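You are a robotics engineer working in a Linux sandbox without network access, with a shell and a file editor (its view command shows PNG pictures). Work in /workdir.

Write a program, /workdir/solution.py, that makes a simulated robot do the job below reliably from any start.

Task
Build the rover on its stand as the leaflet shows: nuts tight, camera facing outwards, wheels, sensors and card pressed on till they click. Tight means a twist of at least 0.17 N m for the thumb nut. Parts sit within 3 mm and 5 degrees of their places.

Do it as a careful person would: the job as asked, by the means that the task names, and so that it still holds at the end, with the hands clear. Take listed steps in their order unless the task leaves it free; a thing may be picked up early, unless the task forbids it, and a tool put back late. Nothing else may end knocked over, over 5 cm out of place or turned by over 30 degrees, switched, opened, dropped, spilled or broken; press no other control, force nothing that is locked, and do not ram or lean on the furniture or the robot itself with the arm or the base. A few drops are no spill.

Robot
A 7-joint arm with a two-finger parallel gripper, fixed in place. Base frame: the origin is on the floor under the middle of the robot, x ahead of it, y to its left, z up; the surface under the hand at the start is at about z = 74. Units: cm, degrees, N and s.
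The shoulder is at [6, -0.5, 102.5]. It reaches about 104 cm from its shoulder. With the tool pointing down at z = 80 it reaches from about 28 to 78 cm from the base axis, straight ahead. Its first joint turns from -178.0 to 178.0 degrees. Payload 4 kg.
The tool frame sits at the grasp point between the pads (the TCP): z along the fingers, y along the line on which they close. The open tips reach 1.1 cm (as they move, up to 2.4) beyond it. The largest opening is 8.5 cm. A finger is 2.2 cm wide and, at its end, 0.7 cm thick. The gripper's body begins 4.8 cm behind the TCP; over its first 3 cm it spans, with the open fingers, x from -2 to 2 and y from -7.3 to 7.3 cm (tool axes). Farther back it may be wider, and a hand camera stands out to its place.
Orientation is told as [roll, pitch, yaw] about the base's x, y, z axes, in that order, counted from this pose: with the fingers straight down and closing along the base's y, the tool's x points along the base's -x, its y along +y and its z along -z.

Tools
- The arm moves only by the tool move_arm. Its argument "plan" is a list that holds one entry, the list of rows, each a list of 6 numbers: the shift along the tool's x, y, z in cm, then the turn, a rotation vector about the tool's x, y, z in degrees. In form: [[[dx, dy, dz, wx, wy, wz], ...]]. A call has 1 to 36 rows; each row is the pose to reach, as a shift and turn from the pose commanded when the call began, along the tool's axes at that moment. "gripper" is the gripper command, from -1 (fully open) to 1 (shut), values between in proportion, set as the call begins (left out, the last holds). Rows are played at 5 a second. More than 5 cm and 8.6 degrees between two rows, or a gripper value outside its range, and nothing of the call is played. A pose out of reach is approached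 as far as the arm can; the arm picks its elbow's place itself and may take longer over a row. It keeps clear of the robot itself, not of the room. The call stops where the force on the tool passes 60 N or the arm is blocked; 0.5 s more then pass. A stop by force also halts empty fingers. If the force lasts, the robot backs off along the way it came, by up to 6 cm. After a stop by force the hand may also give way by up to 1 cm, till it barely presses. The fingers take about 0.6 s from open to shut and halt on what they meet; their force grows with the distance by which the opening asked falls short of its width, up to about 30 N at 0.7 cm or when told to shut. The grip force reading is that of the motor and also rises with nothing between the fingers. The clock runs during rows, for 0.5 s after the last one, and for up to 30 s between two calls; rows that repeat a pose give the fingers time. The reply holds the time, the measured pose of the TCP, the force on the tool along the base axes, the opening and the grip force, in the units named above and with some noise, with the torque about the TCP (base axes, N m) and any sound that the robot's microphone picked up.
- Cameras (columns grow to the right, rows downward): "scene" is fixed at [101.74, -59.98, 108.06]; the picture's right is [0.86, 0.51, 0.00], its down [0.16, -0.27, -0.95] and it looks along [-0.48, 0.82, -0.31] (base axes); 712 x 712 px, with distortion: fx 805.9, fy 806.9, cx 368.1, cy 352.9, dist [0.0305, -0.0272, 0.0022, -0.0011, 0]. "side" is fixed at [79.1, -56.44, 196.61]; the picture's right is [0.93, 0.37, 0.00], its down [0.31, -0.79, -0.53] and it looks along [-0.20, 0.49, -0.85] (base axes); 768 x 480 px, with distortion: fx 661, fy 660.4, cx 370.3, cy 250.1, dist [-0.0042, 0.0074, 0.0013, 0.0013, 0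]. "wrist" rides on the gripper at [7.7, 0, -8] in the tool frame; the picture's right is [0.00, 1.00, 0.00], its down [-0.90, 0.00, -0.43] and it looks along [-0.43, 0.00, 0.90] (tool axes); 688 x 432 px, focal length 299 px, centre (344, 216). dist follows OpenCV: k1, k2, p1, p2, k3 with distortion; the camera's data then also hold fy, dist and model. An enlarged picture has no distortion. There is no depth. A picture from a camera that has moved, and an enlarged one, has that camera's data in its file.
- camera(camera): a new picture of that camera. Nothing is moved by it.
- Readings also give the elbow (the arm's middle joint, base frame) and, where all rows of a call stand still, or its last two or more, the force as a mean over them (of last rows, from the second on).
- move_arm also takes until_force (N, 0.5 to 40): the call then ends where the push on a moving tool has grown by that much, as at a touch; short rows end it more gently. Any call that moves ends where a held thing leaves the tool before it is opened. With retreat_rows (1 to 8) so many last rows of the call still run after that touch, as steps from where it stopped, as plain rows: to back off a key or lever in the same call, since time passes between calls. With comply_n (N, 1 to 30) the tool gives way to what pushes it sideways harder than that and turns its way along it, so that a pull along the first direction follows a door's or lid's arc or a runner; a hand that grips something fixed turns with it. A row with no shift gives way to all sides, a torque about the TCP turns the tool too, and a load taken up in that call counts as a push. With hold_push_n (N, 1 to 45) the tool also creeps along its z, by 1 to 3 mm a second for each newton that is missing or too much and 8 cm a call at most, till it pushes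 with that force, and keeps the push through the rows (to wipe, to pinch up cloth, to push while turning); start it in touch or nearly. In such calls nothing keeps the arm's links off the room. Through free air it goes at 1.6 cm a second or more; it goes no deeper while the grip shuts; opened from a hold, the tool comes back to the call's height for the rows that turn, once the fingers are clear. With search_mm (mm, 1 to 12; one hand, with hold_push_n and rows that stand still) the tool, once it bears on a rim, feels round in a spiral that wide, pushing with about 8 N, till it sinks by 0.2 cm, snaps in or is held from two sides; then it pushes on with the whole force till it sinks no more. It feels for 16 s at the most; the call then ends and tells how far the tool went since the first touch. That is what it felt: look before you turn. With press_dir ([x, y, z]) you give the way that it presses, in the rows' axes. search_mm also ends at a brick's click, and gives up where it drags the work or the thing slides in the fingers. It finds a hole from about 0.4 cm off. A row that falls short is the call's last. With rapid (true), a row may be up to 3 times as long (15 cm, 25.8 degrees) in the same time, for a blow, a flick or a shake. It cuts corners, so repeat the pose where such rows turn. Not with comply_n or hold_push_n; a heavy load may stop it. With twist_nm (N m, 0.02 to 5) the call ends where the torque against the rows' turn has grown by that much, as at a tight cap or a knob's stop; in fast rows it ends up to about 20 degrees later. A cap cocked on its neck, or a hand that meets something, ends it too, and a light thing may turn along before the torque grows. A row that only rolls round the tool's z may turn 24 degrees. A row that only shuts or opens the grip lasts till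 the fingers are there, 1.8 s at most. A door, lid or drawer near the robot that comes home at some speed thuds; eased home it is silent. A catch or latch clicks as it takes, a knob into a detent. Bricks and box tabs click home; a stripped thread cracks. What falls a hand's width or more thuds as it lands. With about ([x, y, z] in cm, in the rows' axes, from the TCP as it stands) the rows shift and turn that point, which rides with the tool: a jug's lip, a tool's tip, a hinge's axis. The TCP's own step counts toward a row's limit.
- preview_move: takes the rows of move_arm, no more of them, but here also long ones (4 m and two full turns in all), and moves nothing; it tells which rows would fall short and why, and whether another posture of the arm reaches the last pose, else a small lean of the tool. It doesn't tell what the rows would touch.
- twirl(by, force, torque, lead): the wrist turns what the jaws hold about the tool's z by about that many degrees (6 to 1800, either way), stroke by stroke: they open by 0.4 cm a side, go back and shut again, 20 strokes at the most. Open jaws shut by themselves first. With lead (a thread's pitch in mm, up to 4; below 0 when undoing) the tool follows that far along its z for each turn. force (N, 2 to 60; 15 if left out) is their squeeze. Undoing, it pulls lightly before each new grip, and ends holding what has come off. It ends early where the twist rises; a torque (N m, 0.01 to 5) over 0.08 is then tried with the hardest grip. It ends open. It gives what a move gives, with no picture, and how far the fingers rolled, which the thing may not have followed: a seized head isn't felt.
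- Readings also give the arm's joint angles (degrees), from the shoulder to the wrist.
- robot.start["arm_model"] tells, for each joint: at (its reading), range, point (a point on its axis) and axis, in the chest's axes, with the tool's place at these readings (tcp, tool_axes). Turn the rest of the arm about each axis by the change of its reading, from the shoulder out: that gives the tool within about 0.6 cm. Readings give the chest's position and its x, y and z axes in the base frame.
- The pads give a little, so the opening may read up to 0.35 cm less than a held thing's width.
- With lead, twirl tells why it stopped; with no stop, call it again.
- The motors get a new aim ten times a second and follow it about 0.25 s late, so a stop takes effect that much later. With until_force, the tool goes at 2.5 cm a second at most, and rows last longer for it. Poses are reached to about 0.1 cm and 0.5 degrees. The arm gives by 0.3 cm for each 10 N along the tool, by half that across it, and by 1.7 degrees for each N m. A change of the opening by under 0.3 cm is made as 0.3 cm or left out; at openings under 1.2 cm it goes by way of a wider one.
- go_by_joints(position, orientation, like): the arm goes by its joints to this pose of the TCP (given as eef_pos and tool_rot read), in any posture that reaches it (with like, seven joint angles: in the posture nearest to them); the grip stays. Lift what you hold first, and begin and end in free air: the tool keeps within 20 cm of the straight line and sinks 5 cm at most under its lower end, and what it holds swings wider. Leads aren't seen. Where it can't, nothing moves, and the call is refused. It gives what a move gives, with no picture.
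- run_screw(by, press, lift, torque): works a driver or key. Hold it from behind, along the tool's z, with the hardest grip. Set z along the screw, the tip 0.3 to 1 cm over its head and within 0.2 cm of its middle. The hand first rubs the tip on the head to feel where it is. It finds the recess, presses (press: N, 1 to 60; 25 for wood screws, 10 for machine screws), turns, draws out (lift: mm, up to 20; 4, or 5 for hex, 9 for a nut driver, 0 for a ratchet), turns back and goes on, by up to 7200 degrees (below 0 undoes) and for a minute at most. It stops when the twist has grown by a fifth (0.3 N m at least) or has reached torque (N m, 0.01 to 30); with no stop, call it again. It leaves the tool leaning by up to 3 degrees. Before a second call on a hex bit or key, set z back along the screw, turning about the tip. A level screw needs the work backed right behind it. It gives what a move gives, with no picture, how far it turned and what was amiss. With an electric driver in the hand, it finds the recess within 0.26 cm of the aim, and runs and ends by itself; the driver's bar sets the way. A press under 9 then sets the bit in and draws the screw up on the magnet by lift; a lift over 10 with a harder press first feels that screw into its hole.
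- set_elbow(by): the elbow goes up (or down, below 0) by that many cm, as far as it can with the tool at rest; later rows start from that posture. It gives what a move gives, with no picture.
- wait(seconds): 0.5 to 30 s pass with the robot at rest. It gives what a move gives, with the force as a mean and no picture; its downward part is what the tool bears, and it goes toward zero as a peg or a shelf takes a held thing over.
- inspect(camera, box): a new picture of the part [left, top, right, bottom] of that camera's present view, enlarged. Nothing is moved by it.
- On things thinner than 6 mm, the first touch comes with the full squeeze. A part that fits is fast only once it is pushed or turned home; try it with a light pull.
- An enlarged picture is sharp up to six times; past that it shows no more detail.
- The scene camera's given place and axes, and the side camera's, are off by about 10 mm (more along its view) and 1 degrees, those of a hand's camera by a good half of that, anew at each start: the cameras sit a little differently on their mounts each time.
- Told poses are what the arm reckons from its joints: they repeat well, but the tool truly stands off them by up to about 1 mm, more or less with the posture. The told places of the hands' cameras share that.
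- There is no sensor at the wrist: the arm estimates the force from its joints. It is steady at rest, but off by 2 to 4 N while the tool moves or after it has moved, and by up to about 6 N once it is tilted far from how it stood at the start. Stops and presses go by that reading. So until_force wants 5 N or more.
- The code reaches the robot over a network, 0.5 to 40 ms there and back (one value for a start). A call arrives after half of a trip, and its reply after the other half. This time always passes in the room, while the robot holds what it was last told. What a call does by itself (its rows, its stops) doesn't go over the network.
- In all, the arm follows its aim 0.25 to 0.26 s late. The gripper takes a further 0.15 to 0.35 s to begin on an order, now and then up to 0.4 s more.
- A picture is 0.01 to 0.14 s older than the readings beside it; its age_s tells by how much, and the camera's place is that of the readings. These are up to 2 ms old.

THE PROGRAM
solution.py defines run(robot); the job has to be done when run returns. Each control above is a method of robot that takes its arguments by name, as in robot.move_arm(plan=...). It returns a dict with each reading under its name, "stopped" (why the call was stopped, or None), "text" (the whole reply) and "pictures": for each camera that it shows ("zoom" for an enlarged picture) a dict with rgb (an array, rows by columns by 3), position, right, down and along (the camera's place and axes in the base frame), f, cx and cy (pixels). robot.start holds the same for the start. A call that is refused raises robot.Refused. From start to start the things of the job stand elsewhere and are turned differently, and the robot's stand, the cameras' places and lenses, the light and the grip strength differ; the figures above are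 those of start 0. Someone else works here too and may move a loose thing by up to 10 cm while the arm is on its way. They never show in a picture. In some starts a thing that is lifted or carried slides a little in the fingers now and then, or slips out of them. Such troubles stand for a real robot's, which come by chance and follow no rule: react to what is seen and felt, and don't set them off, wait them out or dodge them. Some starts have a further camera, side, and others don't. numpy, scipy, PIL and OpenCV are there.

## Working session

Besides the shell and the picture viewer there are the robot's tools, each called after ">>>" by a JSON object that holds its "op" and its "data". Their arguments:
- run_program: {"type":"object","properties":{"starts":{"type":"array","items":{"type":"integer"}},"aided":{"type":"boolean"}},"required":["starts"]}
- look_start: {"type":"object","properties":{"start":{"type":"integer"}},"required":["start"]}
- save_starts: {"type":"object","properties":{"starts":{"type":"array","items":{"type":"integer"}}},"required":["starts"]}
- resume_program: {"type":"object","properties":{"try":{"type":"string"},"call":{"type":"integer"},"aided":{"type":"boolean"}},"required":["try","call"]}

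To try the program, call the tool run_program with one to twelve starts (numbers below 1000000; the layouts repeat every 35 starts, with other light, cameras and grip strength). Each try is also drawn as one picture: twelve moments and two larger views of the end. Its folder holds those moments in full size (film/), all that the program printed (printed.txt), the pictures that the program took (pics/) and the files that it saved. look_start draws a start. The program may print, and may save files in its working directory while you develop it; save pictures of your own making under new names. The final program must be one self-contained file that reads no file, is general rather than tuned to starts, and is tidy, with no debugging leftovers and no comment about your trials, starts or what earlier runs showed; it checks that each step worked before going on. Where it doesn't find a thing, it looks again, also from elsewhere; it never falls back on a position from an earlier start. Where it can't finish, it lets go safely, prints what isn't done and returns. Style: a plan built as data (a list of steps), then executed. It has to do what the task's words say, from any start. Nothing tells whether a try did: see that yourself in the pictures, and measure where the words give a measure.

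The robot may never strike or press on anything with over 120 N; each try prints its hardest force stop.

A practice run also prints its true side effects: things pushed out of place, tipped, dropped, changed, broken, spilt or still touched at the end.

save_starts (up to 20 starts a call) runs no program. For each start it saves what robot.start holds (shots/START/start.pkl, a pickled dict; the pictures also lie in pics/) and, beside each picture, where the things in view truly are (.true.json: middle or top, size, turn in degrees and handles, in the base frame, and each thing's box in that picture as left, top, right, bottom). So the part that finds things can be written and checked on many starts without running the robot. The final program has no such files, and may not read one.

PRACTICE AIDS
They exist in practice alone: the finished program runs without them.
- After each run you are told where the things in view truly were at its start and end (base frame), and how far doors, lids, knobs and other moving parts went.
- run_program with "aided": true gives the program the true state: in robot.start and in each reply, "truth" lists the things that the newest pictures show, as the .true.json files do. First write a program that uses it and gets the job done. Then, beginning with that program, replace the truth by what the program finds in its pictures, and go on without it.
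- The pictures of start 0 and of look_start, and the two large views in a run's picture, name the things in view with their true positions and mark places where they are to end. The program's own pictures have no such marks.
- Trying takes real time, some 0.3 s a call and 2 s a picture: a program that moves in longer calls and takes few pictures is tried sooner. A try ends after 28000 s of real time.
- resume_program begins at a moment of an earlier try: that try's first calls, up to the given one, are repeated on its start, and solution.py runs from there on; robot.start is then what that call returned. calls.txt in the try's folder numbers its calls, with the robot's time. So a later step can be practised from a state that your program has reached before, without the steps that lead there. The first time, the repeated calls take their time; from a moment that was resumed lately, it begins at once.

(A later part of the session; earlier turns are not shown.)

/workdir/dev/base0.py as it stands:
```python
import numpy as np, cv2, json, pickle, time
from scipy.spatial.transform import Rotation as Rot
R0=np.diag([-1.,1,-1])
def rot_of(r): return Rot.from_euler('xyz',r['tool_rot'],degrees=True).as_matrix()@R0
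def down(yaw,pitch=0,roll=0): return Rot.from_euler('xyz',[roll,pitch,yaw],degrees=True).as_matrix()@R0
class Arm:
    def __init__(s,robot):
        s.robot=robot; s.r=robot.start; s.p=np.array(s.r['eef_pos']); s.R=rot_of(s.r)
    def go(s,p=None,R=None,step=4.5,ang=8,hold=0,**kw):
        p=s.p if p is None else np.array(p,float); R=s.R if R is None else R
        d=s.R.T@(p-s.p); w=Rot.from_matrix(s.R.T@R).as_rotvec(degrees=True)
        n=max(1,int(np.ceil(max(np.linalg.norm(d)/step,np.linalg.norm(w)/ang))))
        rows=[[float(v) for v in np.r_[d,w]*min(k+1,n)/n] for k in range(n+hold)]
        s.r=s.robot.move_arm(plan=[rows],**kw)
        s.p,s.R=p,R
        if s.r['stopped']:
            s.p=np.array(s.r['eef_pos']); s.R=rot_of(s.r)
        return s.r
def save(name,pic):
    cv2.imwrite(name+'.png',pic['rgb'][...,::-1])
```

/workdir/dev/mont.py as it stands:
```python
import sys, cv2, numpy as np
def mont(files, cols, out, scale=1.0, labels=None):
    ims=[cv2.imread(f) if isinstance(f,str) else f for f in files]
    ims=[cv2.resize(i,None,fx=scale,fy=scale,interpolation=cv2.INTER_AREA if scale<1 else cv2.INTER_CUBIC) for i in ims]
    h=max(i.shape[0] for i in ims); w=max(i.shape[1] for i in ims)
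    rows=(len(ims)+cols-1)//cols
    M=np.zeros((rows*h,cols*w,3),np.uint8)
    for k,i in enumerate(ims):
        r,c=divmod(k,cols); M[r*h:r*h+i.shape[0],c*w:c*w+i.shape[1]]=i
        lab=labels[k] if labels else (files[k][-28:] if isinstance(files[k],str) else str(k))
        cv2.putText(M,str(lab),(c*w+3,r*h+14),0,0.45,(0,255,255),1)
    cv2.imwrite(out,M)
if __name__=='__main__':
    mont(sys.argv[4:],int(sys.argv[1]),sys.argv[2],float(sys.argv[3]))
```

>>> {"op": "run_program", "data": {"starts": [6], "aided": true}}

```text
start 6: the program ran to its end; ended at 2 s after 10 calls; force stops 0; side effects: none; picture: runs/003_start6/film.png
truly, at the start (base frame, cm): rover chassis middle [27.0, 27.8, 77.2], turned -176.0 degrees; gear motor middle [55.6, 8.7, 75.1], turned -66.0 degrees; gear motor middle [46.8, 0.6, 75.1], turned -41.0 degrees; gear motor middle [46.7, 7.2, 75.1], turned -53.0 degrees; gear motor middle [58.6, 15.4, 75.1], turned -63.0 degrees; battery pack middle [40.2, 56.3, 75.1], turned 179.0 degrees; motor clamp middle [63.1, 31.1, 74.6], turned 45.0 degrees; deck spacer middle [34.7, 15.1, 74.9], turned 113.0 degrees; motor clamp middle [56.1, 38.6, 74.6], turned 78.0 degrees; deck spacer middle [51.3, 14.4, 74.9], turned -112.0 degrees; rover deck middle [16.7, 57.5, 74.8], turned -54.0 degrees; rover wheel middle [56.8, -4.6, 74.9], turned -29.0 degrees; rover wheel middle [76.2, -16.2, 74.9], turned 75.0 degrees; rover wheel middle [75.6, 21.5, 74.9], turned 79.0 degrees; rover wheel middle [72.4, -7.1, 74.9], turned 26.0 degrees; thumb nut middle [38.3, 42.5, 74.6], turned -112.0 degrees
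truly, at the end (base frame, cm): rover chassis middle [27.0, 27.8, 77.2], turned -176.0 degrees; gear motor middle [55.6, 8.7, 75.1], turned -66.0 degrees; gear motor middle [46.8, 0.6, 75.1], turned -41.0 degrees; gear motor middle [46.7, 7.2, 75.1], turned -53.0 degrees; gear motor middle [58.6, 15.4, 75.1], turned -63.0 degrees; battery pack middle [40.2, 56.3, 75.1], turned 179.0 degrees; motor clamp middle [63.1, 31.1, 74.6], turned 45.0 degrees; deck spacer middle [34.7, 15.1, 74.9], turned 113.0 degrees; motor clamp middle [56.1, 38.6, 74.6], turned 78.0 degrees; deck spacer middle [51.3, 14.4, 74.9], turned -112.0 degrees; rover deck middle [16.7, 57.5, 74.8], turned -54.0 degrees; rover wheel middle [56.8, -4.6, 74.9], turned -29.0 degrees; rover wheel middle [76.2, -16.2, 74.9], turned 75.0 degrees; rover wheel middle [75.6, 21.5, 74.9], turned 79.0 degrees; rover wheel middle [72.4, -7.1, 74.9], turned 26.0 degrees; thumb nut middle [38.3, 42.5, 74.6], turned -112.0 degrees
 wheel', 'centre': [72.4, -7.1, 74.9], 'size': [5.6, 5.6, 1.8], 'yaw': 26.0, 'tilt': 0, 'foot_top_z': [74.0, 75.8]}
{'name': 'thumb nut', 'centre': [38.3, 42.5, 74.6], 'size': [2.5, 2.5, 1.3], 'yaw': -112.0, 'tilt': 0, 'foot_top_z': [74.0, 75.3]}
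1.54 times; it has an f, cx and cy of its own {'position': array([ 39.41,  22.18, 104.06]), 'right': array([-5.742e-01,  8.187e-01,  6.000e-04]), 'down': array([0.5247, 0.3675, 0.7678]), 'along': array([ 0.6284,  0.4413, -0.6406]), 'f': 461.7, 'cx': 342.5, 'cy': 333.3, 'age_s': 0.026, 'rgb': (432, 688, 3)} 0.7863941192626953
4.32 times; it has an f, cx and cy of its own {'position': array([ 39.41,  22.18, 104.06]), 'right': array([-5.743e-01,  8.186e-01,  7.000e-04]), 'down': array([0.5246, 0.3675, 0.7679]), 'along': array([ 0.6284,  0.4414, -0.6406]), 'f': 1292.9, 'cx': 642.1, 'cy': 933.1, 'age_s': 0.036, 'rgb': (432, 688, 3)} 0.6658663749694824
4.32 times; it has an f, cx and cy of its own {'position': array([ 39.41,  22.18, 104.06]), 'right': array([-5.744e-01,  8.185e-01,  8.000e-04]), 'down': array([0.5246, 0.3674, 0.768 ]), 'along': array([ 0.6283,  0.4416, -0.6405]), 'f': 1292.9, 'cx': 37.3, 'cy': 933.1, 'age_s': 0.046, 'rgb': (432, 688, 3)} 0.6331346035003662
4.32 times; it has an f, cx and cy of its own {'position': array([ 39.41,  22.18, 104.05]), 'right': array([-0.5747,  0.8183,  0.0011]), 'down': array([0.5244, 0.3673, 0.7681]), 'along': array([ 0.6282,  0.4421, -0.6403]), 'f': 1292.9, 'cx': 642.1, 'cy': 587.5, 'age_s': 0.033, 'rgb': (432, 688, 3)} 0.7538802623748779
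4.32 times; it has an f, cx and cy of its own {'position': array([ 39.41,  22.18, 104.05]), 'right': array([-0.5748,  0.8183,  0.0013]), 'down': array([0.5243, 0.3672, 0.7682]), 'along': array([ 0.6282,  0.4423, -0.6401]), 'f': 1292.9, 'cx': 37.3, 'cy': 587.5, 'age_s': 0.043, 'rgb': (432, 688, 3)} 0.7728593349456787
4.32 times; it has an f, cx and cy of its own {'position': array([ 39.42,  22.2 , 104.05]), 'right': array([-0.575 ,  0.8181,  0.0017]), 'down': array([0.5243, 0.3669, 0.7685]), 'along': array([ 0.6281,  0.4427, -0.6399]), 'f': 1292.9, 'cx': 642.1, 'cy': 241.9, 'age_s': 0.03, 'rgb': (432, 688, 3)} 0.7301359176635742
4.32 times; it has an f, cx and cy of its own {'position': array([ 39.43,  22.2 , 104.04]), 'right': array([-0.575 ,  0.8181,  0.0018]), 'down': array([0.5242, 0.3668, 0.7686]), 'along': array([ 0.6281,  0.4429, -0.6398]), 'f': 1292.9, 'cx': 37.3, 'cy': 241.9, 'age_s': 0.04, 'rgb': (432, 688, 3)} 0.635087251663208
```

```bash
cd /workdir; ls -R runs/003_start6; head -c 6000 runs/003_start6/printed.txt; cat runs/003_start6/calls.txt
```

```text
runs/003_start6:
calls.txt
film
film.png
pics
printed.txt
solution.py

runs/003_start6/film:
00_0s.png
01_0s.png
02_0s.png
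03_0s.png
04_0s.png
05_0s.png
06_2s.png
07_2s.png
08_2s.png
09_2s.png
10_2s.png
11_2s.png

runs/003_start6/pics:
000_scene.json
000_scene.png
000_side.json
000_side.png
000_wrist.json
000_wrist.png
001_zoom.json
001_zoom.png
003_wrist.json
003_wrist.png
004_zoom.json
004_zoom.png
005_zoom.json
005_zoom.png
006_zoom.json
006_zoom.png
007_zoom.json
007_zoom.png
008_zoom.json
008_zoom.png
009_zoom.json
009_zoom.png
010_zoom.json
010_zoom.png
['Refused', 'start']
2.10 times; it has an f, cx and cy of its own {'position': array([-48.38,  42.92, 121.51]), 'right': array([-0.1466, -0.9892,  0.    ]), 'down': array([-0.4026,  0.0597, -0.9134]), 'along': array([ 0.9036, -0.1339, -0.407 ]), 'f': 1839.3, 'cx': 728.8, 'cy': 551.1, 'age_s': 0.045, 'rgb': (712, 712, 3)} 1.798935890197754
dict_keys(['stopped', 'text', '2.10 times; it has an f, cx and cy of its own', 'truth', 'pictures'])
{'name': 'rover chassis', 'centre': [27.0, 27.8, 77.2], 'size': [10.8, 15.6, 6.4], 'yaw': -176.0, 'tilt': 0, 'foot_top_z': [74.0, 80.4]}
{'name': 'gear motor', 'centre': [55.6, 8.7, 75.1], 'size': [2.2, 2.2, 5.6], 'yaw': -66.0, 'tilt': 90, 'foot_top_z': [74.0, 76.2]}
{'name': 'gear motor', 'centre': [46.8, 0.6, 75.1], 'size': [2.2, 2.2, 5.6], 'yaw': -41.0, 'tilt': 90, 'foot_top_z': [74.0, 76.2]}
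{'name': 'gear motor', 'centre': [46.7, 7.2, 75.1], 'size': [2.2, 2.2, 5.6], 'yaw': -53.0, 'tilt': 90, 'foot_top_z': [74.0, 76.2]}
{'name': 'gear motor', 'centre': [58.6, 15.4, 75.1], 'size': [2.2, 2.2, 5.6], 'yaw': -63.0, 'tilt': 90, 'foot_top_z': [74.0, 76.2]}
{'name': 'battery pack', 'centre': [40.2, 56.3, 75.1], 'size': [7.2, 3.3, 2.2], 'yaw': 179.0, 'tilt': 0, 'foot_top_z': [74.0, 76.2]}
{'name': 'motor clamp', 'centre': [63.1, 31.1, 74.6], 'size': [9.6, 2.9, 1.2], 'yaw': 45.0, 'tilt': 0, 'foot_top_z': [74.0, 75.2]}
{'name': 'deck spacer', 'centre': [34.7, 15.1, 74.9], 'size': [1.8, 1.8, 1.8], 'yaw': 113.0, 'tilt': 0, 'foot_top_z': [74.0, 75.8]}
{'name': 'motor clamp', 'centre': [56.1, 38.6, 74.6], 'size': [9.6, 2.9, 1.2], 'yaw': 78.0, 'tilt': 0, 'foot_top_z': [74.0, 75.2]}
{'name': 'deck spacer', 'centre': [51.3, 14.4, 74.9], 'size': [1.8, 1.8, 1.8], 'yaw': -112.0, 'tilt': 0, 'foot_top_z': [74.0, 75.8]}
{'name': 'rover deck', 'centre': [16.7, 57.5, 74.8], 'size': [9.2, 17.2, 1.6], 'yaw': -54.0, 'tilt': 0, 'foot_top_z': [74.0, 75.6]}
{'name': 'rover wheel', 'centre': [56.8, -4.6, 74.9], 'size': [5.6, 5.6, 1.8], 'yaw': -29.0, 'tilt': 0, 'foot_top_z': [74.0, 75.8]}
{'name': 'rover wheel', 'centre': [76.2, -16.2, 74.9], 'size': [5.6, 5.6, 1.8], 'yaw': 75.0, 'tilt': 0, 'foot_top_z': [74.0, 75.8]}
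{'name': 'rover wheel', 'centre': [75.6, 21.5, 74.9], 'size': [5.6, 5.6, 1.8], 'yaw': 79.0, 'tilt': 0, 'foot_top_z': [74.0, 75.8]}
{'name': 'rover wheel', 'centre': [72.4, -7.1, 74.9], 'size': [5.6, 5.6, 1.8], 'yaw': 26.0, 'tilt': 0, 'foot_top_z': [74.0, 75.8]}
{'name': 'thumb nut', 'centre': [38.3, 42.5, 74.6], 'size': [2.5, 2.5, 1.3], 'yaw': -112.0, 'tilt': 0, 'foot_top_z': [74.0, 75.3]}
clock: 1.8
eef_pos: [47.95, 27.99, 100.0]
tool_rot: [0.0, -24.7, 35.0]
contact_force: [2.0, -0.7, 1.6]
ft_torque: [0.0, 0.24, -0.01]
grip_width: 8.5
finger_force: 0.0
joint angles: [156.9, -41.4, 89.7, 106.9, 61.9, 60.6, 129.5]
elbow: [31.6, -9.7, 134.49]
joints allow a turn about the tool's z of: [340.0, -50.0]
chest position: [-0.01, 0.01, 102.48]
chest axes: [[1.0, 0.0, 0.0], [0.0, 1.0, 0.0], [0.0, 0.0, 1.0]] dict_keys(['stopped', 'text', 'clock', 'eef_pos', 'tool_rot', 'contact_force', 'ft_torque', 'grip_width', 'finger_force', 'joint angles', 'elbow', "joints allow a turn about the tool's z of", 'chest position', 'chest axes', 'truth', 'pictures']) dict_keys([])
taken dict_keys(['stopped', 'text', 'taken', 'truth', 'pictures'])
{'name': 'rover chassis', 'centre': [27.0, 27.8, 77.2], 'size': [10.8, 15.6, 6.4], 'yaw': -176.0, 'tilt': 0, 'foot_top_z': [74.0, 80.4]}
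{'name': 'gear motor', 'centre': [55.6, 8.7, 75.1], 'size': [2.2, 2.2, 5.6], 'yaw': -66.0, 'tilt': 90, 'foot_top_z': [74.0, 76.2]}
{'name': 'gear motor', 'centre': [46.8, 0.6, 75.1], 'size': [2.2, 2.2, 5.6], 'yaw': -41.0, 'tilt': 90, 'foot_top_z': [74.0, 76.2]}
{'name': 'gear motor', 'centre': [46.7, 7.2, 75.1], 'size': [2.2, 2.2, 5.6], 'yaw': -53.0, 'tilt': 90, 'foot_top_z': [74.0, 76.2]}
{'name': 'gear motor', 'centre': [58.6, 15.4, 75.1], 'size': [2.2, 2.2, 5.6], 'yaw': -63.0, 'tilt': 90, 'foot_top_z': [74.0, 76.2]}
{'name': 'battery pack', 'centre': [40.2, 56.3, 75.1], 'size': [7.2, 3.3, 2.2], 'yaw': 179.0, 'tilt': 0, 'foot_top_z': [74.0, 76.2]}
{'name': 'motor clamp', 'centre': [63.1, 31.1, 74.6], 'size': [9.6, 2.9, 1.2], 'yaw': 45.0, 'tilt': 0, 'foot_top_z': [74.0, 75.2]}
{'name': 'deck spacer', 'centre': [34.7, 15.1, 74.9], 'size': [1.8, 1.8, 1.8], 'yaw': 113.0, 'tilt': 0, 'foot_top_z': [74.0, 75.8]}
{'name': 'motor clamp', 'centre': [56.1, 38.6, 74.6], 'size': [9.6, 2.9, 1.2], 'yaw': 78.0, 'tilt': 0, 'foot_top_z': [74.0, 75.2]}
{'name': 'deck spacer', 'centre': [51.3, 14.4, 74.9], 'size': [1.8, 1.8, 1.8], 'yaw': -112.0, 'tilt': 0, 'foot_top_z': [74.0, 75.8]}
{'name': 'rover deck', 'centre': [16.7, 57.5, 74.8], 'size': [9.2, 17.2, 1.6], 'yaw': -54.0, 'tilt': 0, 'foot_top_z': [74.0, 75.6]}
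{'name': 'rover wheel', 'centre': [56.8, -4.6, 74.9], 'size': [5.6, 5.6, 1.8], 'yaw': -29.0, 'tilt': 0, 'foot_top_z': [74.0, 75.8]}
{'name': 'rover wheel', 'centre': [76.2, -16.2, 74.9], 'size': [5.6, 5.6, 1.8], 'yaw': 75.0, 'tilt': 0, 'foot_top_z': [74.0, 75.8]}
{'name': 'rover wheel', 'centre': [75.6, 21.5, 74.9], 'size': [5.6, 5.6, 1.8], 'yaw': 79.0, 'tilt': 0, 'foot_top_z': [74.0, 75.8]}
{'name': 'rover wheel', 'centre': [72.4, -7.1, 74.9], 'size': [5.6, 5.6, 1.8], 'yaw': 26.0, 'tilt': 0, 'foot_top_z': [74.0, 75.8]}
{'name': 'thumb nut', 'centre': [38.3, 42.5, 74.6], 'size': [2.5, 2.5, 1.3], 'yaw': -112.0, 'tilt': 0, 'foot_top_z': [74.0, 75.3]}
1.54 times; it has an f, cx and cy of its own {'position': array([ 39.41,  22.18, 104.06]), 'right': array([-5.742e-01,  8.187e-01,  6.000e-04]), 'down': array([0.5247, 0.3675, 0.7678]), 'along': array([ 0.6284,  0.4413, -0.6406]), 'f': 461.7, 'cx': 342.5, 'cy': 333.3, 'age_s': 0.026, 'rgb': (432, 688, 3)} 0.7863941192626953
4.32 times; it has an f, cx and cy of its own {'position': array([ 39.41,  22.18, 104.06]), 'right': array([-5.743e-01,  8.186e-01,  7.000e-04]), 'down': array([0.5246, 0.3675, 0.7679]), 'along': array([ 0.6284,  0.4414, -0.6406]), 'f': 1292.9, 'cx': 642.1, 'cy': 91 0.1 s inspect
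2 1.8 s move_arm
3 1.8 s camera
4 1.8 s inspect
5 1.8 s inspect
6 1.8 s inspect
7 1.9 s inspect
8 1.9 s inspect
9 1.9 s inspect
10 1.9 s inspect
```

View /workdir/runs/003_start6/film.png

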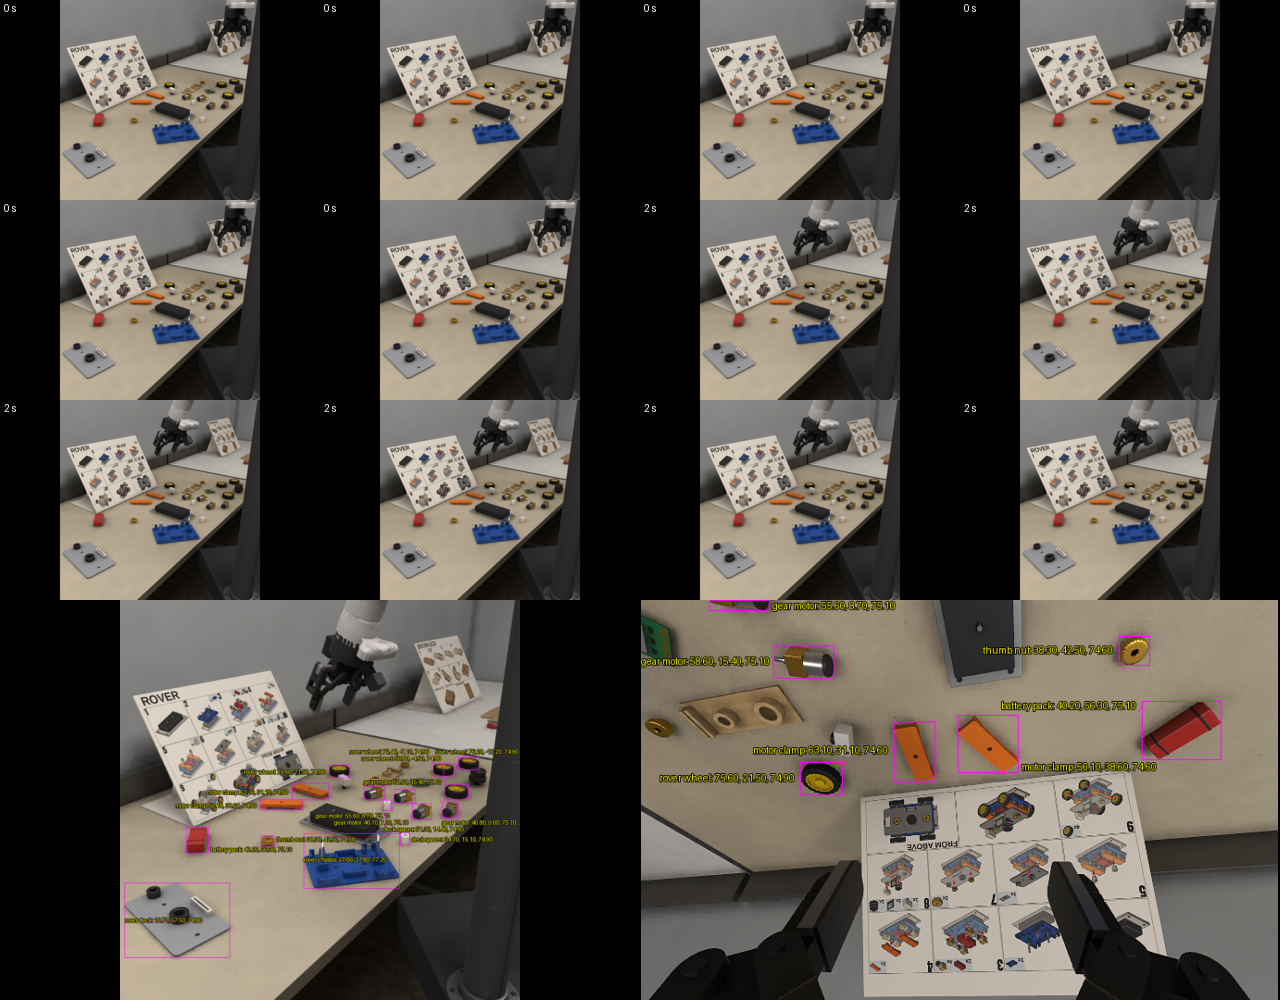

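```bash
cd /workdir; cat dev/base0.py > solution.py; cat >> solution.py <<'E'
def run(robot):
    a=Arm(robot)
    r=a.go([55,36,100],down(35,-48),hold=3); print(r['text'])
    r=robot.camera(camera='wrist')
    for y in (0,90,180):
      for x in (170,290,410):
        r=robot.inspect(camera='wrist',box=[x,y,x+172,y+108])
E
```

```text
(no output)
```

>>> {"op": "run_program", "data": {"starts": [6], "aided": true}}

```text
start 6: the program ran to its end; ended at 3 s after 11 calls; force stops 0; side effects: none; picture: runs/004_start6/film.png
truly, at the start (base frame, cm): rover chassis middle [27.0, 27.8, 77.2], turned -176.0 degrees; gear motor middle [55.6, 8.7, 75.1], turned -66.0 degrees; gear motor middle [46.8, 0.6, 75.1], turned -41.0 degrees; gear motor middle [46.7, 7.2, 75.1], turned -53.0 degrees; gear motor middle [58.6, 15.4, 75.1], turned -63.0 degrees; battery pack middle [40.2, 56.3, 75.1], turned 179.0 degrees; motor clamp middle [63.1, 31.1, 74.6], turned 45.0 degrees; deck spacer middle [34.7, 15.1, 74.9], turned 113.0 degrees; motor clamp middle [56.1, 38.6, 74.6], turned 78.0 degrees; deck spacer middle [51.3, 14.4, 74.9], turned -112.0 degrees; rover deck middle [16.7, 57.5, 74.8], turned -54.0 degrees; rover wheel middle [56.8, -4.6, 74.9], turned -29.0 degrees; rover wheel middle [76.2, -16.2, 74.9], turned 75.0 degrees; rover wheel middle [75.6, 21.5, 74.9], turned 79.0 degrees; rover wheel middle [72.4, -7.1, 74.9], turned 26.0 degrees; thumb nut middle [38.3, 42.5, 74.6], turned -112.0 degrees
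truly, at the end (base frame, cm): rover chassis middle [27.0, 27.8, 77.2], turned -176.0 degrees; gear motor middle [55.6, 8.7, 75.1], turned -66.0 degrees; gear motor middle [46.8, 0.6, 75.1], turned -41.0 degrees; gear motor middle [46.7, 7.2, 75.1], turned -53.0 degrees; gear motor middle [58.6, 15.4, 75.1], turned -63.0 degrees; battery pack middle [40.2, 56.3, 75.1], turned 179.0 degrees; motor clamp middle [63.1, 31.1, 74.6], turned 45.0 degrees; deck spacer middle [34.7, 15.1, 74.9], turned 113.0 degrees; motor clamp middle [56.1, 38.6, 74.6], turned 78.0 degrees; deck spacer middle [51.3, 14.4, 74.9], turned -112.0 degrees; rover deck middle [16.7, 57.5, 74.8], turned -54.0 degrees; rover wheel middle [56.8, -4.6, 74.9], turned -29.0 degrees; rover wheel middle [76.2, -16.2, 74.9], turned 75.0 degrees; rover wheel middle [75.6, 21.5, 74.9], turned 79.0 degrees; rover wheel middle [72.4, -7.1, 74.9], turned 26.0 degrees; thumb nut middle [38.3, 42.5, 74.6], turned -112.0 degrees
clock: 2.9
eef_pos: [54.98, 36.02, 99.96]
tool_rot: [0.1, -47.9, 34.8]
contact_force: [2.7, 0.2, 4.5]
mean force: [2.89, 0.52, 4.36]
ft_torque: [-0.27, 0.57, 0.04]
grip_width: 8.5
finger_force: 0.1
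joint angles: [167.1, -39.0, 107.3, 113.6, 101.0, 38.3, 95.2]
elbow: [31.71, -4.5, 135.58]
joints allow a turn about the tool's z of: [280.0, -80.0]
chest position: [-0.01, 0.01, 102.48]
chest axes: [[1.0, 0.0, 0.0], [0.0, 1.0, 0.0], [0.0, 0.0, 1.0]]
```

```bash
cd /workdir; python3 -c "
import sys; sys.path.insert(0,'dev')
from mont import *
import glob
fs=sorted(glob.glob('runs/004_start6/pics/*zoom.png'))
ims=[cv2.imread(f)[::-1,::-1].copy() for f in fs][::-1]
mont(ims,3,'/tmp/m.png')
"
```

```text
(no output)
```

View /tmp/m.png

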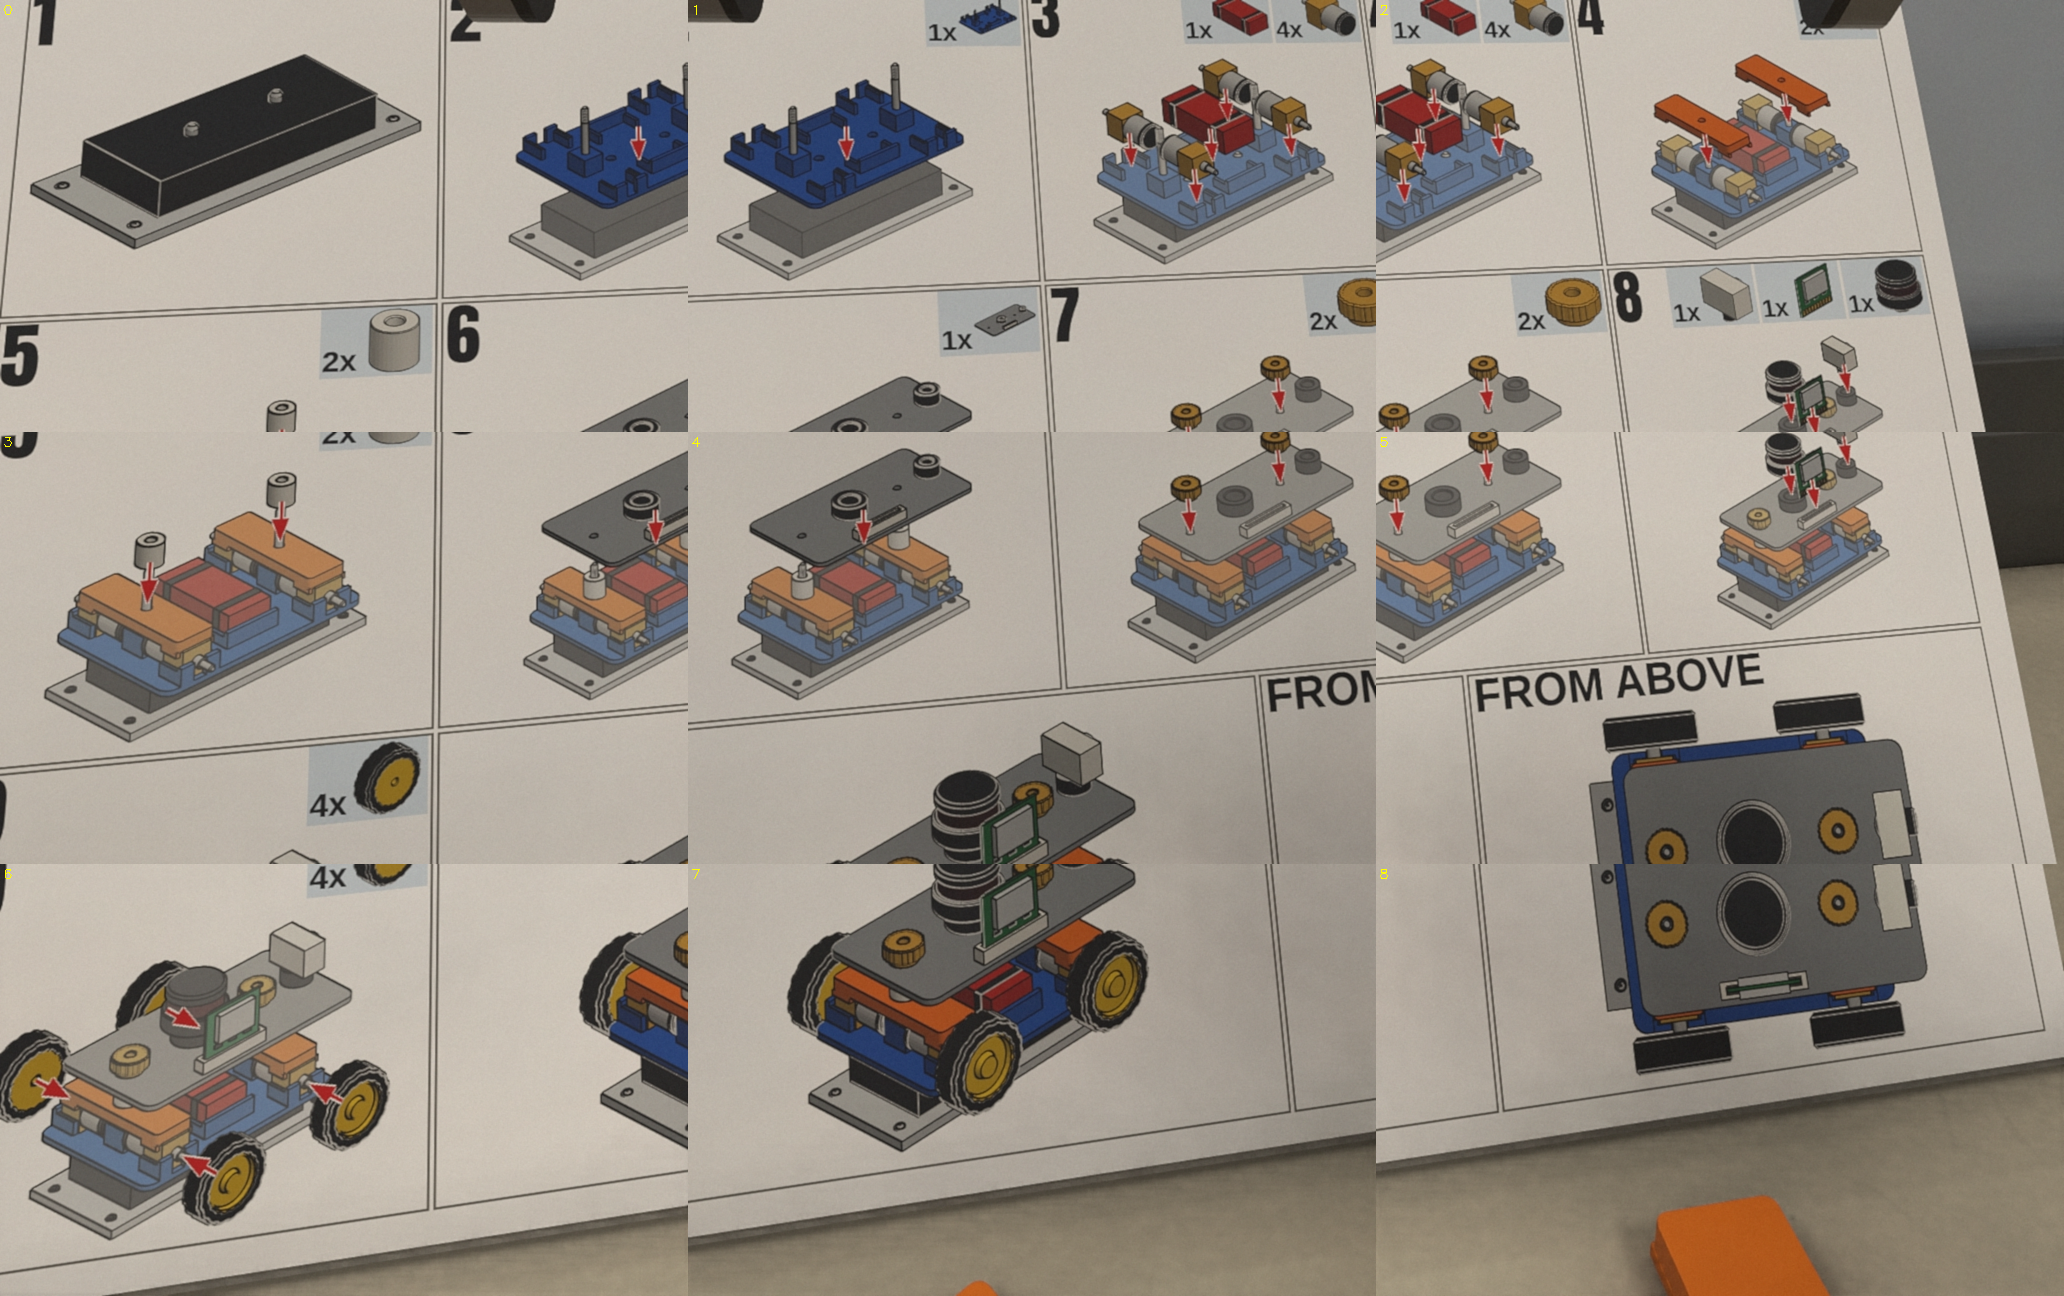

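View /workdir/runs/004_start6/pics/002_wrist.png

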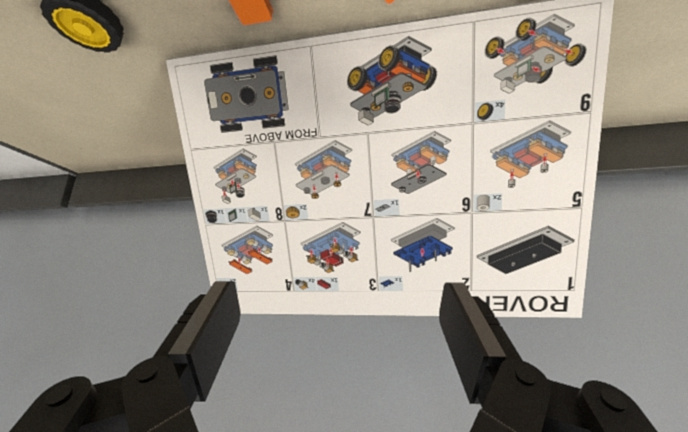

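```bash
cd /workdir; cat > dev/stat.py <<'E'
import json,glob,pickle,sys,collections
sys.path.insert(0,'dev')
from base0 import *
sz=collections.defaultdict(set); rr=collections.defaultdict(list)
for s in range(35):
    d=pickle.load(open(f'shots/{s}/start.pkl','rb'))
    th={}
    for f in glob.glob(f'shots/{s}/pics/*.true.json'):
        for t in json.load(open(f))['things']:
            th[(t['name'],tuple(t['centre']))]=t
    for t in th.values():
        sz[t['name']].add((tuple(t['size']),t['tilt'],t['foot_top_z'][0])); c=t['centre']
        rr[t['name']].append((np.hypot(c[0]-6,c[1]),np.degrees(np.arctan2(c[1],c[0]-6)),t['yaw']))
    R=rot_of(d); w=d['pictures']['wrist']
    print(s,len(th),list(d['pictures']),np.round(R.T@(w['position']-d['eef_pos']),2),np.round(R.T@w['along'],3),w['f'],w['rgb'].shape[:2],d['joint angles'])
for k in sz: print(k,sz[k],np.min(rr[k],0).round(),np.max(rr[k],0).round())
E
mv dev/stat.py dev/st1.py; python3 dev/st1.py; python3 dev/mont.py 3 /tmp/m.png 0.9 shots/{10,11,12,13,14,15,16,17,19}/pics/000_wrist.png
```

```text
0 16 ['scene', 'wrist', 'side'] [ 7.62  0.12 -8.03] [-0.431  0.     0.902] 299.3 (432, 688) [-0.9, 30.3, -40.1, 80.8, 19.6, 75.9, 139.9]
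1 16 ['scene', 'wrist', 'side'] [ 7.77  0.02 -8.02] [-0.431  0.001  0.902] 299.3 (432, 688) [-28.1, 28.9, -53.7, 89.9, 24.0, 73.4, 150.8]
2 16 ['scene', 'wrist', 'side'] [ 7.79 -0.1  -8.05] [-0.43  -0.     0.903] 299.3 (432, 688) [126.3, -42.8, 86.5, 97.0, 42.9, 87.1, 136.3]
3 16 ['scene', 'wrist', 'side'] [ 7.61 -0.08 -8.  ] [-0.429 -0.     0.903] 299.3 (432, 688) [-25.4, 25.2, -62.2, 92.3, 22.9, 76.5, 140.1]
4 16 ['scene', 'wrist', 'side'] [ 7.6  -0.14 -7.99] [-0.433 -0.     0.901] 299.3 (432, 688) [0.8, 27.1, 35.6, 76.9, -15.6, 80.8, -145.8]
5 16 ['scene', 'wrist', 'side'] [ 7.59  0.05 -7.98] [-0.429  0.     0.903] 299.3 (432, 688) [67.9, 19.7, 0.6, 79.3, -0.2, 81.0, 112.8]
6 16 ['scene', 'wrist', 'side'] [ 7.74  0.1  -8.01] [-0.429  0.     0.903] 299.3 (432, 688) [128.1, -41.7, 86.9, 96.1, 41.7, 87.4, 135.5]
7 16 ['scene', 'wrist', 'side'] [ 7.74 -0.14 -8.02] [-0.431 -0.     0.902] 299.3 (432, 688) [87.1, 16.2, 0.0, 89.2, 0.1, 74.5, 93.0]
8 16 ['scene', 'wrist', 'side'] [ 7.78  0.1  -8.03] [-0.429  0.     0.904] 299.3 (432, 688) [82.4, 17.8, 0.0, 94.3, 0.0, 67.9, 97.6]
9 16 ['scene', 'wrist', 'side'] [ 7.67 -0.1  -8.03] [-0.43   0.     0.903] 299.3 (432, 688) [-39.9, 25.2, -78.8, 89.3, 24.7, 85.9, 140.4]
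10 16 ['scene', 'wrist', 'side'] [ 7.62 -0.09 -8.04] [-0.432 -0.002  0.902] 299.3 (432, 688) [8.6, 31.0, -33.1, 80.5, 17.1, 73.4, 137.2]
11 16 ['scene', 'wrist', 'side'] [ 7.72 -0.12 -8.  ] [-0.431 -0.001  0.902] 299.3 (432, 688) [-6.4, 24.6, -43.5, 79.0, 16.8, 82.9, 143.4]
12 16 ['scene', 'wrist', 'side'] [ 7.78  0.   -8.04] [-0.429 -0.001  0.903] 299.3 (432, 688) [50.2, 17.2, -0.8, 92.9, 0.3, 69.7, 129.0]
13 16 ['scene', 'wrist', 'side'] [ 7.61  0.06 -8.05] [-0.431  0.     0.902] 299.3 (432, 688) [1.7, 18.4, 39.8, 81.9, -11.5, 83.8, -142.2]
14 16 ['scene', 'wrist', 'side'] [ 7.64 -0.06 -8.02] [-0.431 -0.     0.903] 299.3 (432, 688) [76.2, 19.8, -2.5, 86.6, 0.9, 73.5, 101.1]
15 16 ['scene', 'wrist', 'side'] [ 7.56 -0.01 -8.02] [-0.43   0.001  0.903] 299.3 (432, 688) [129.0, -42.3, 81.1, 89.6, 42.0, 96.2, 134.7]
16 16 ['scene', 'wrist', 'side'] [ 7.61  0.1  -8.02] [-0.431  0.002  0.902] 299.3 (432, 688) [74.9, 18.7, -4.8, 80.9, 1.5, 80.4, 100.3]
17 16 ['scene', 'wrist', 'side'] [ 7.8   0.02 -8.01] [-0.432 -0.     0.902] 299.3 (432, 688) [-27.9, 18.4, -59.1, 96.6, 16.3, 74.2, 145.6]
18 16 ['scene', 'wrist', 'side'] [ 7.61  0.02 -8.02] [-0.432  0.001  0.902] 299.3 (432, 688) [1.9, 29.0, 39.8, 80.7, -18.6, 76.9, -141.5]
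19 16 ['scene', 'wrist', 'side'] [ 7.6   0.   -7.99] [-0.432  0.001  0.902] 299.3 (432, 688) [-28.7, 34.7, -52.0, 79.5, 27.1, 78.8, 156.6]
20 16 ['scene', 'wrist', 'side'] [ 8.43 -0.08 -7.71] [-0.431  0.001  0.903] 299.3 (432, 688) [12.1, 13.7, 29.9, 91.8, -7.0, 76.3, -161.3]
21 16 ['scene', 'wrist', 'side'] [ 7.82 -0.05 -8.03] [-0.43   0.001  0.903] 299.3 (432, 688) [-29.5, 25.1, -64.0, 90.6, 22.8, 78.7, 143.1]
22 16 ['scene', 'wrist', 'side'] [ 7.77 -0.1  -8.02] [-0.431 -0.002  0.902] 299.3 (432, 688) [20.1, 28.3, -19.9, 78.5, 9.7, 74.8, 139.7]
23 16 ['scene', 'wrist', 'side'] [ 7.83 -0.02 -8.05] [-0.432  0.001  0.902] 299.3 (432, 688) [8.0, 14.6, 33.8, 92.5, -8.3, 75.5, -153.1]
24 16 ['scene', 'wrist', 'side'] [ 7.7  -0.09 -8.02] [-0.43  -0.     0.903] 299.3 (432, 688) [122.2, -43.0, 85.7, 96.5, 42.9, 88.0, 140.1]
25 16 ['scene', 'wrist', 'side'] [ 7.67 -0.13 -8.03] [-0.431  0.001  0.902] 299.3 (432, 688) [4.8, 30.3, -32.8, 79.5, 16.4, 75.0, 141.7]
26 16 ['scene', 'wrist', 'side'] [ 7.6  -0.05 -8.  ] [-0.432 -0.     0.902] 299.3 (432, 688) [31.5, 26.1, -12.4, 81.2, 5.7, 73.2, 135.6]
27 16 ['scene', 'wrist', 'side'] [ 7.57 -0.06 -8.01] [-0.43  -0.     0.903] 299.3 (432, 688) [8.3, 14.7, 30.0, 84.6, -7.4, 82.6, -158.1]
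28 16 ['scene', 'wrist', 'side'] [ 7.6  -0.06 -8.  ] [-0.43  -0.001  0.903] 299.3 (432, 688) [45.0, 17.3, -2.5, 94.4, 0.8, 68.3, 132.4]
29 16 ['scene', 'wrist', 'side'] [ 7.79  0.01 -8.04] [-0.432  0.     0.902] 299.3 (432, 688) [73.3, 19.5, 3.1, 78.7, -1.0, 81.6, 109.8]
30 16 ['scene', 'wrist', 'side'] [ 7.81 -0.   -8.  ] [-0.43   0.     0.903] 299.3 (432, 688) [115.8, -37.5, 80.0, 92.6, 37.1, 93.9, 144.6]
31 16 ['scene', 'wrist', 'side'] [ 7.58  0.08 -8.03] [-0.431  0.     0.902] 299.3 (432, 688) [33.7, 26.0, -8.1, 68.5, 3.6, 85.7, 138.7]
32 16 ['scene', 'wrist', 'side'] [ 7.82  0.04 -8.03] [-0.429  0.001  0.903] 299.3 (432, 688) [-17.1, 26.3, -50.0, 91.8, 21.1, 71.6, 143.3]
33 16 ['scene', 'wrist', 'side'] [ 7.61  0.03 -8.02] [-0.433  0.002  0.902] 299.3 (432, 688) [-25.8, 29.6, -51.0, 88.0, 23.6, 73.7, 151.8]
34 16 ['scene', 'wrist', 'side'] [ 7.61 -0.1  -8.04] [-0.429 -0.002  0.903] 299.3 (432, 688) [-23.6, 22.5, -56.8, 79.3, 18.7, 88.1, 148.2]
rover chassis {((10.8, 15.6, 6.4), 0, 74.0)} [  34.   37. -176.] [ 61.  81. 158.]
gear motor {((2.2, 2.2, 5.6), 90, 74.0)} [ 31.  -4. -79.] [68. 56. -6.]
battery pack {((7.2, 3.3, 2.2), 0, 74.0)} [  31.   44. -167.] [ 83. 103. 179.]
motor clamp {((9.6, 2.9, 1.2), 0, 74.0)} [  33.   19. -179.] [ 80.  99. 178.]
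deck spacer {((1.8, 1.8, 1.8), 0, 74.0)} [  27.  -18. -177.] [ 87.  53. 166.]
rover deck {((9.2, 17.2, 1.6), 0, 74.0)} [  48.   63. -167.] [ 84.  91. 170.]
rover wheel {((5.6, 5.6, 1.8), 0, 74.0)} [  34.  -17. -176.] [ 91.  40. 176.]
thumb nut {((2.5, 2.5, 1.3), 0, 74.0)} [  31.   -9. -177.] [ 82.  75. 155.]
```

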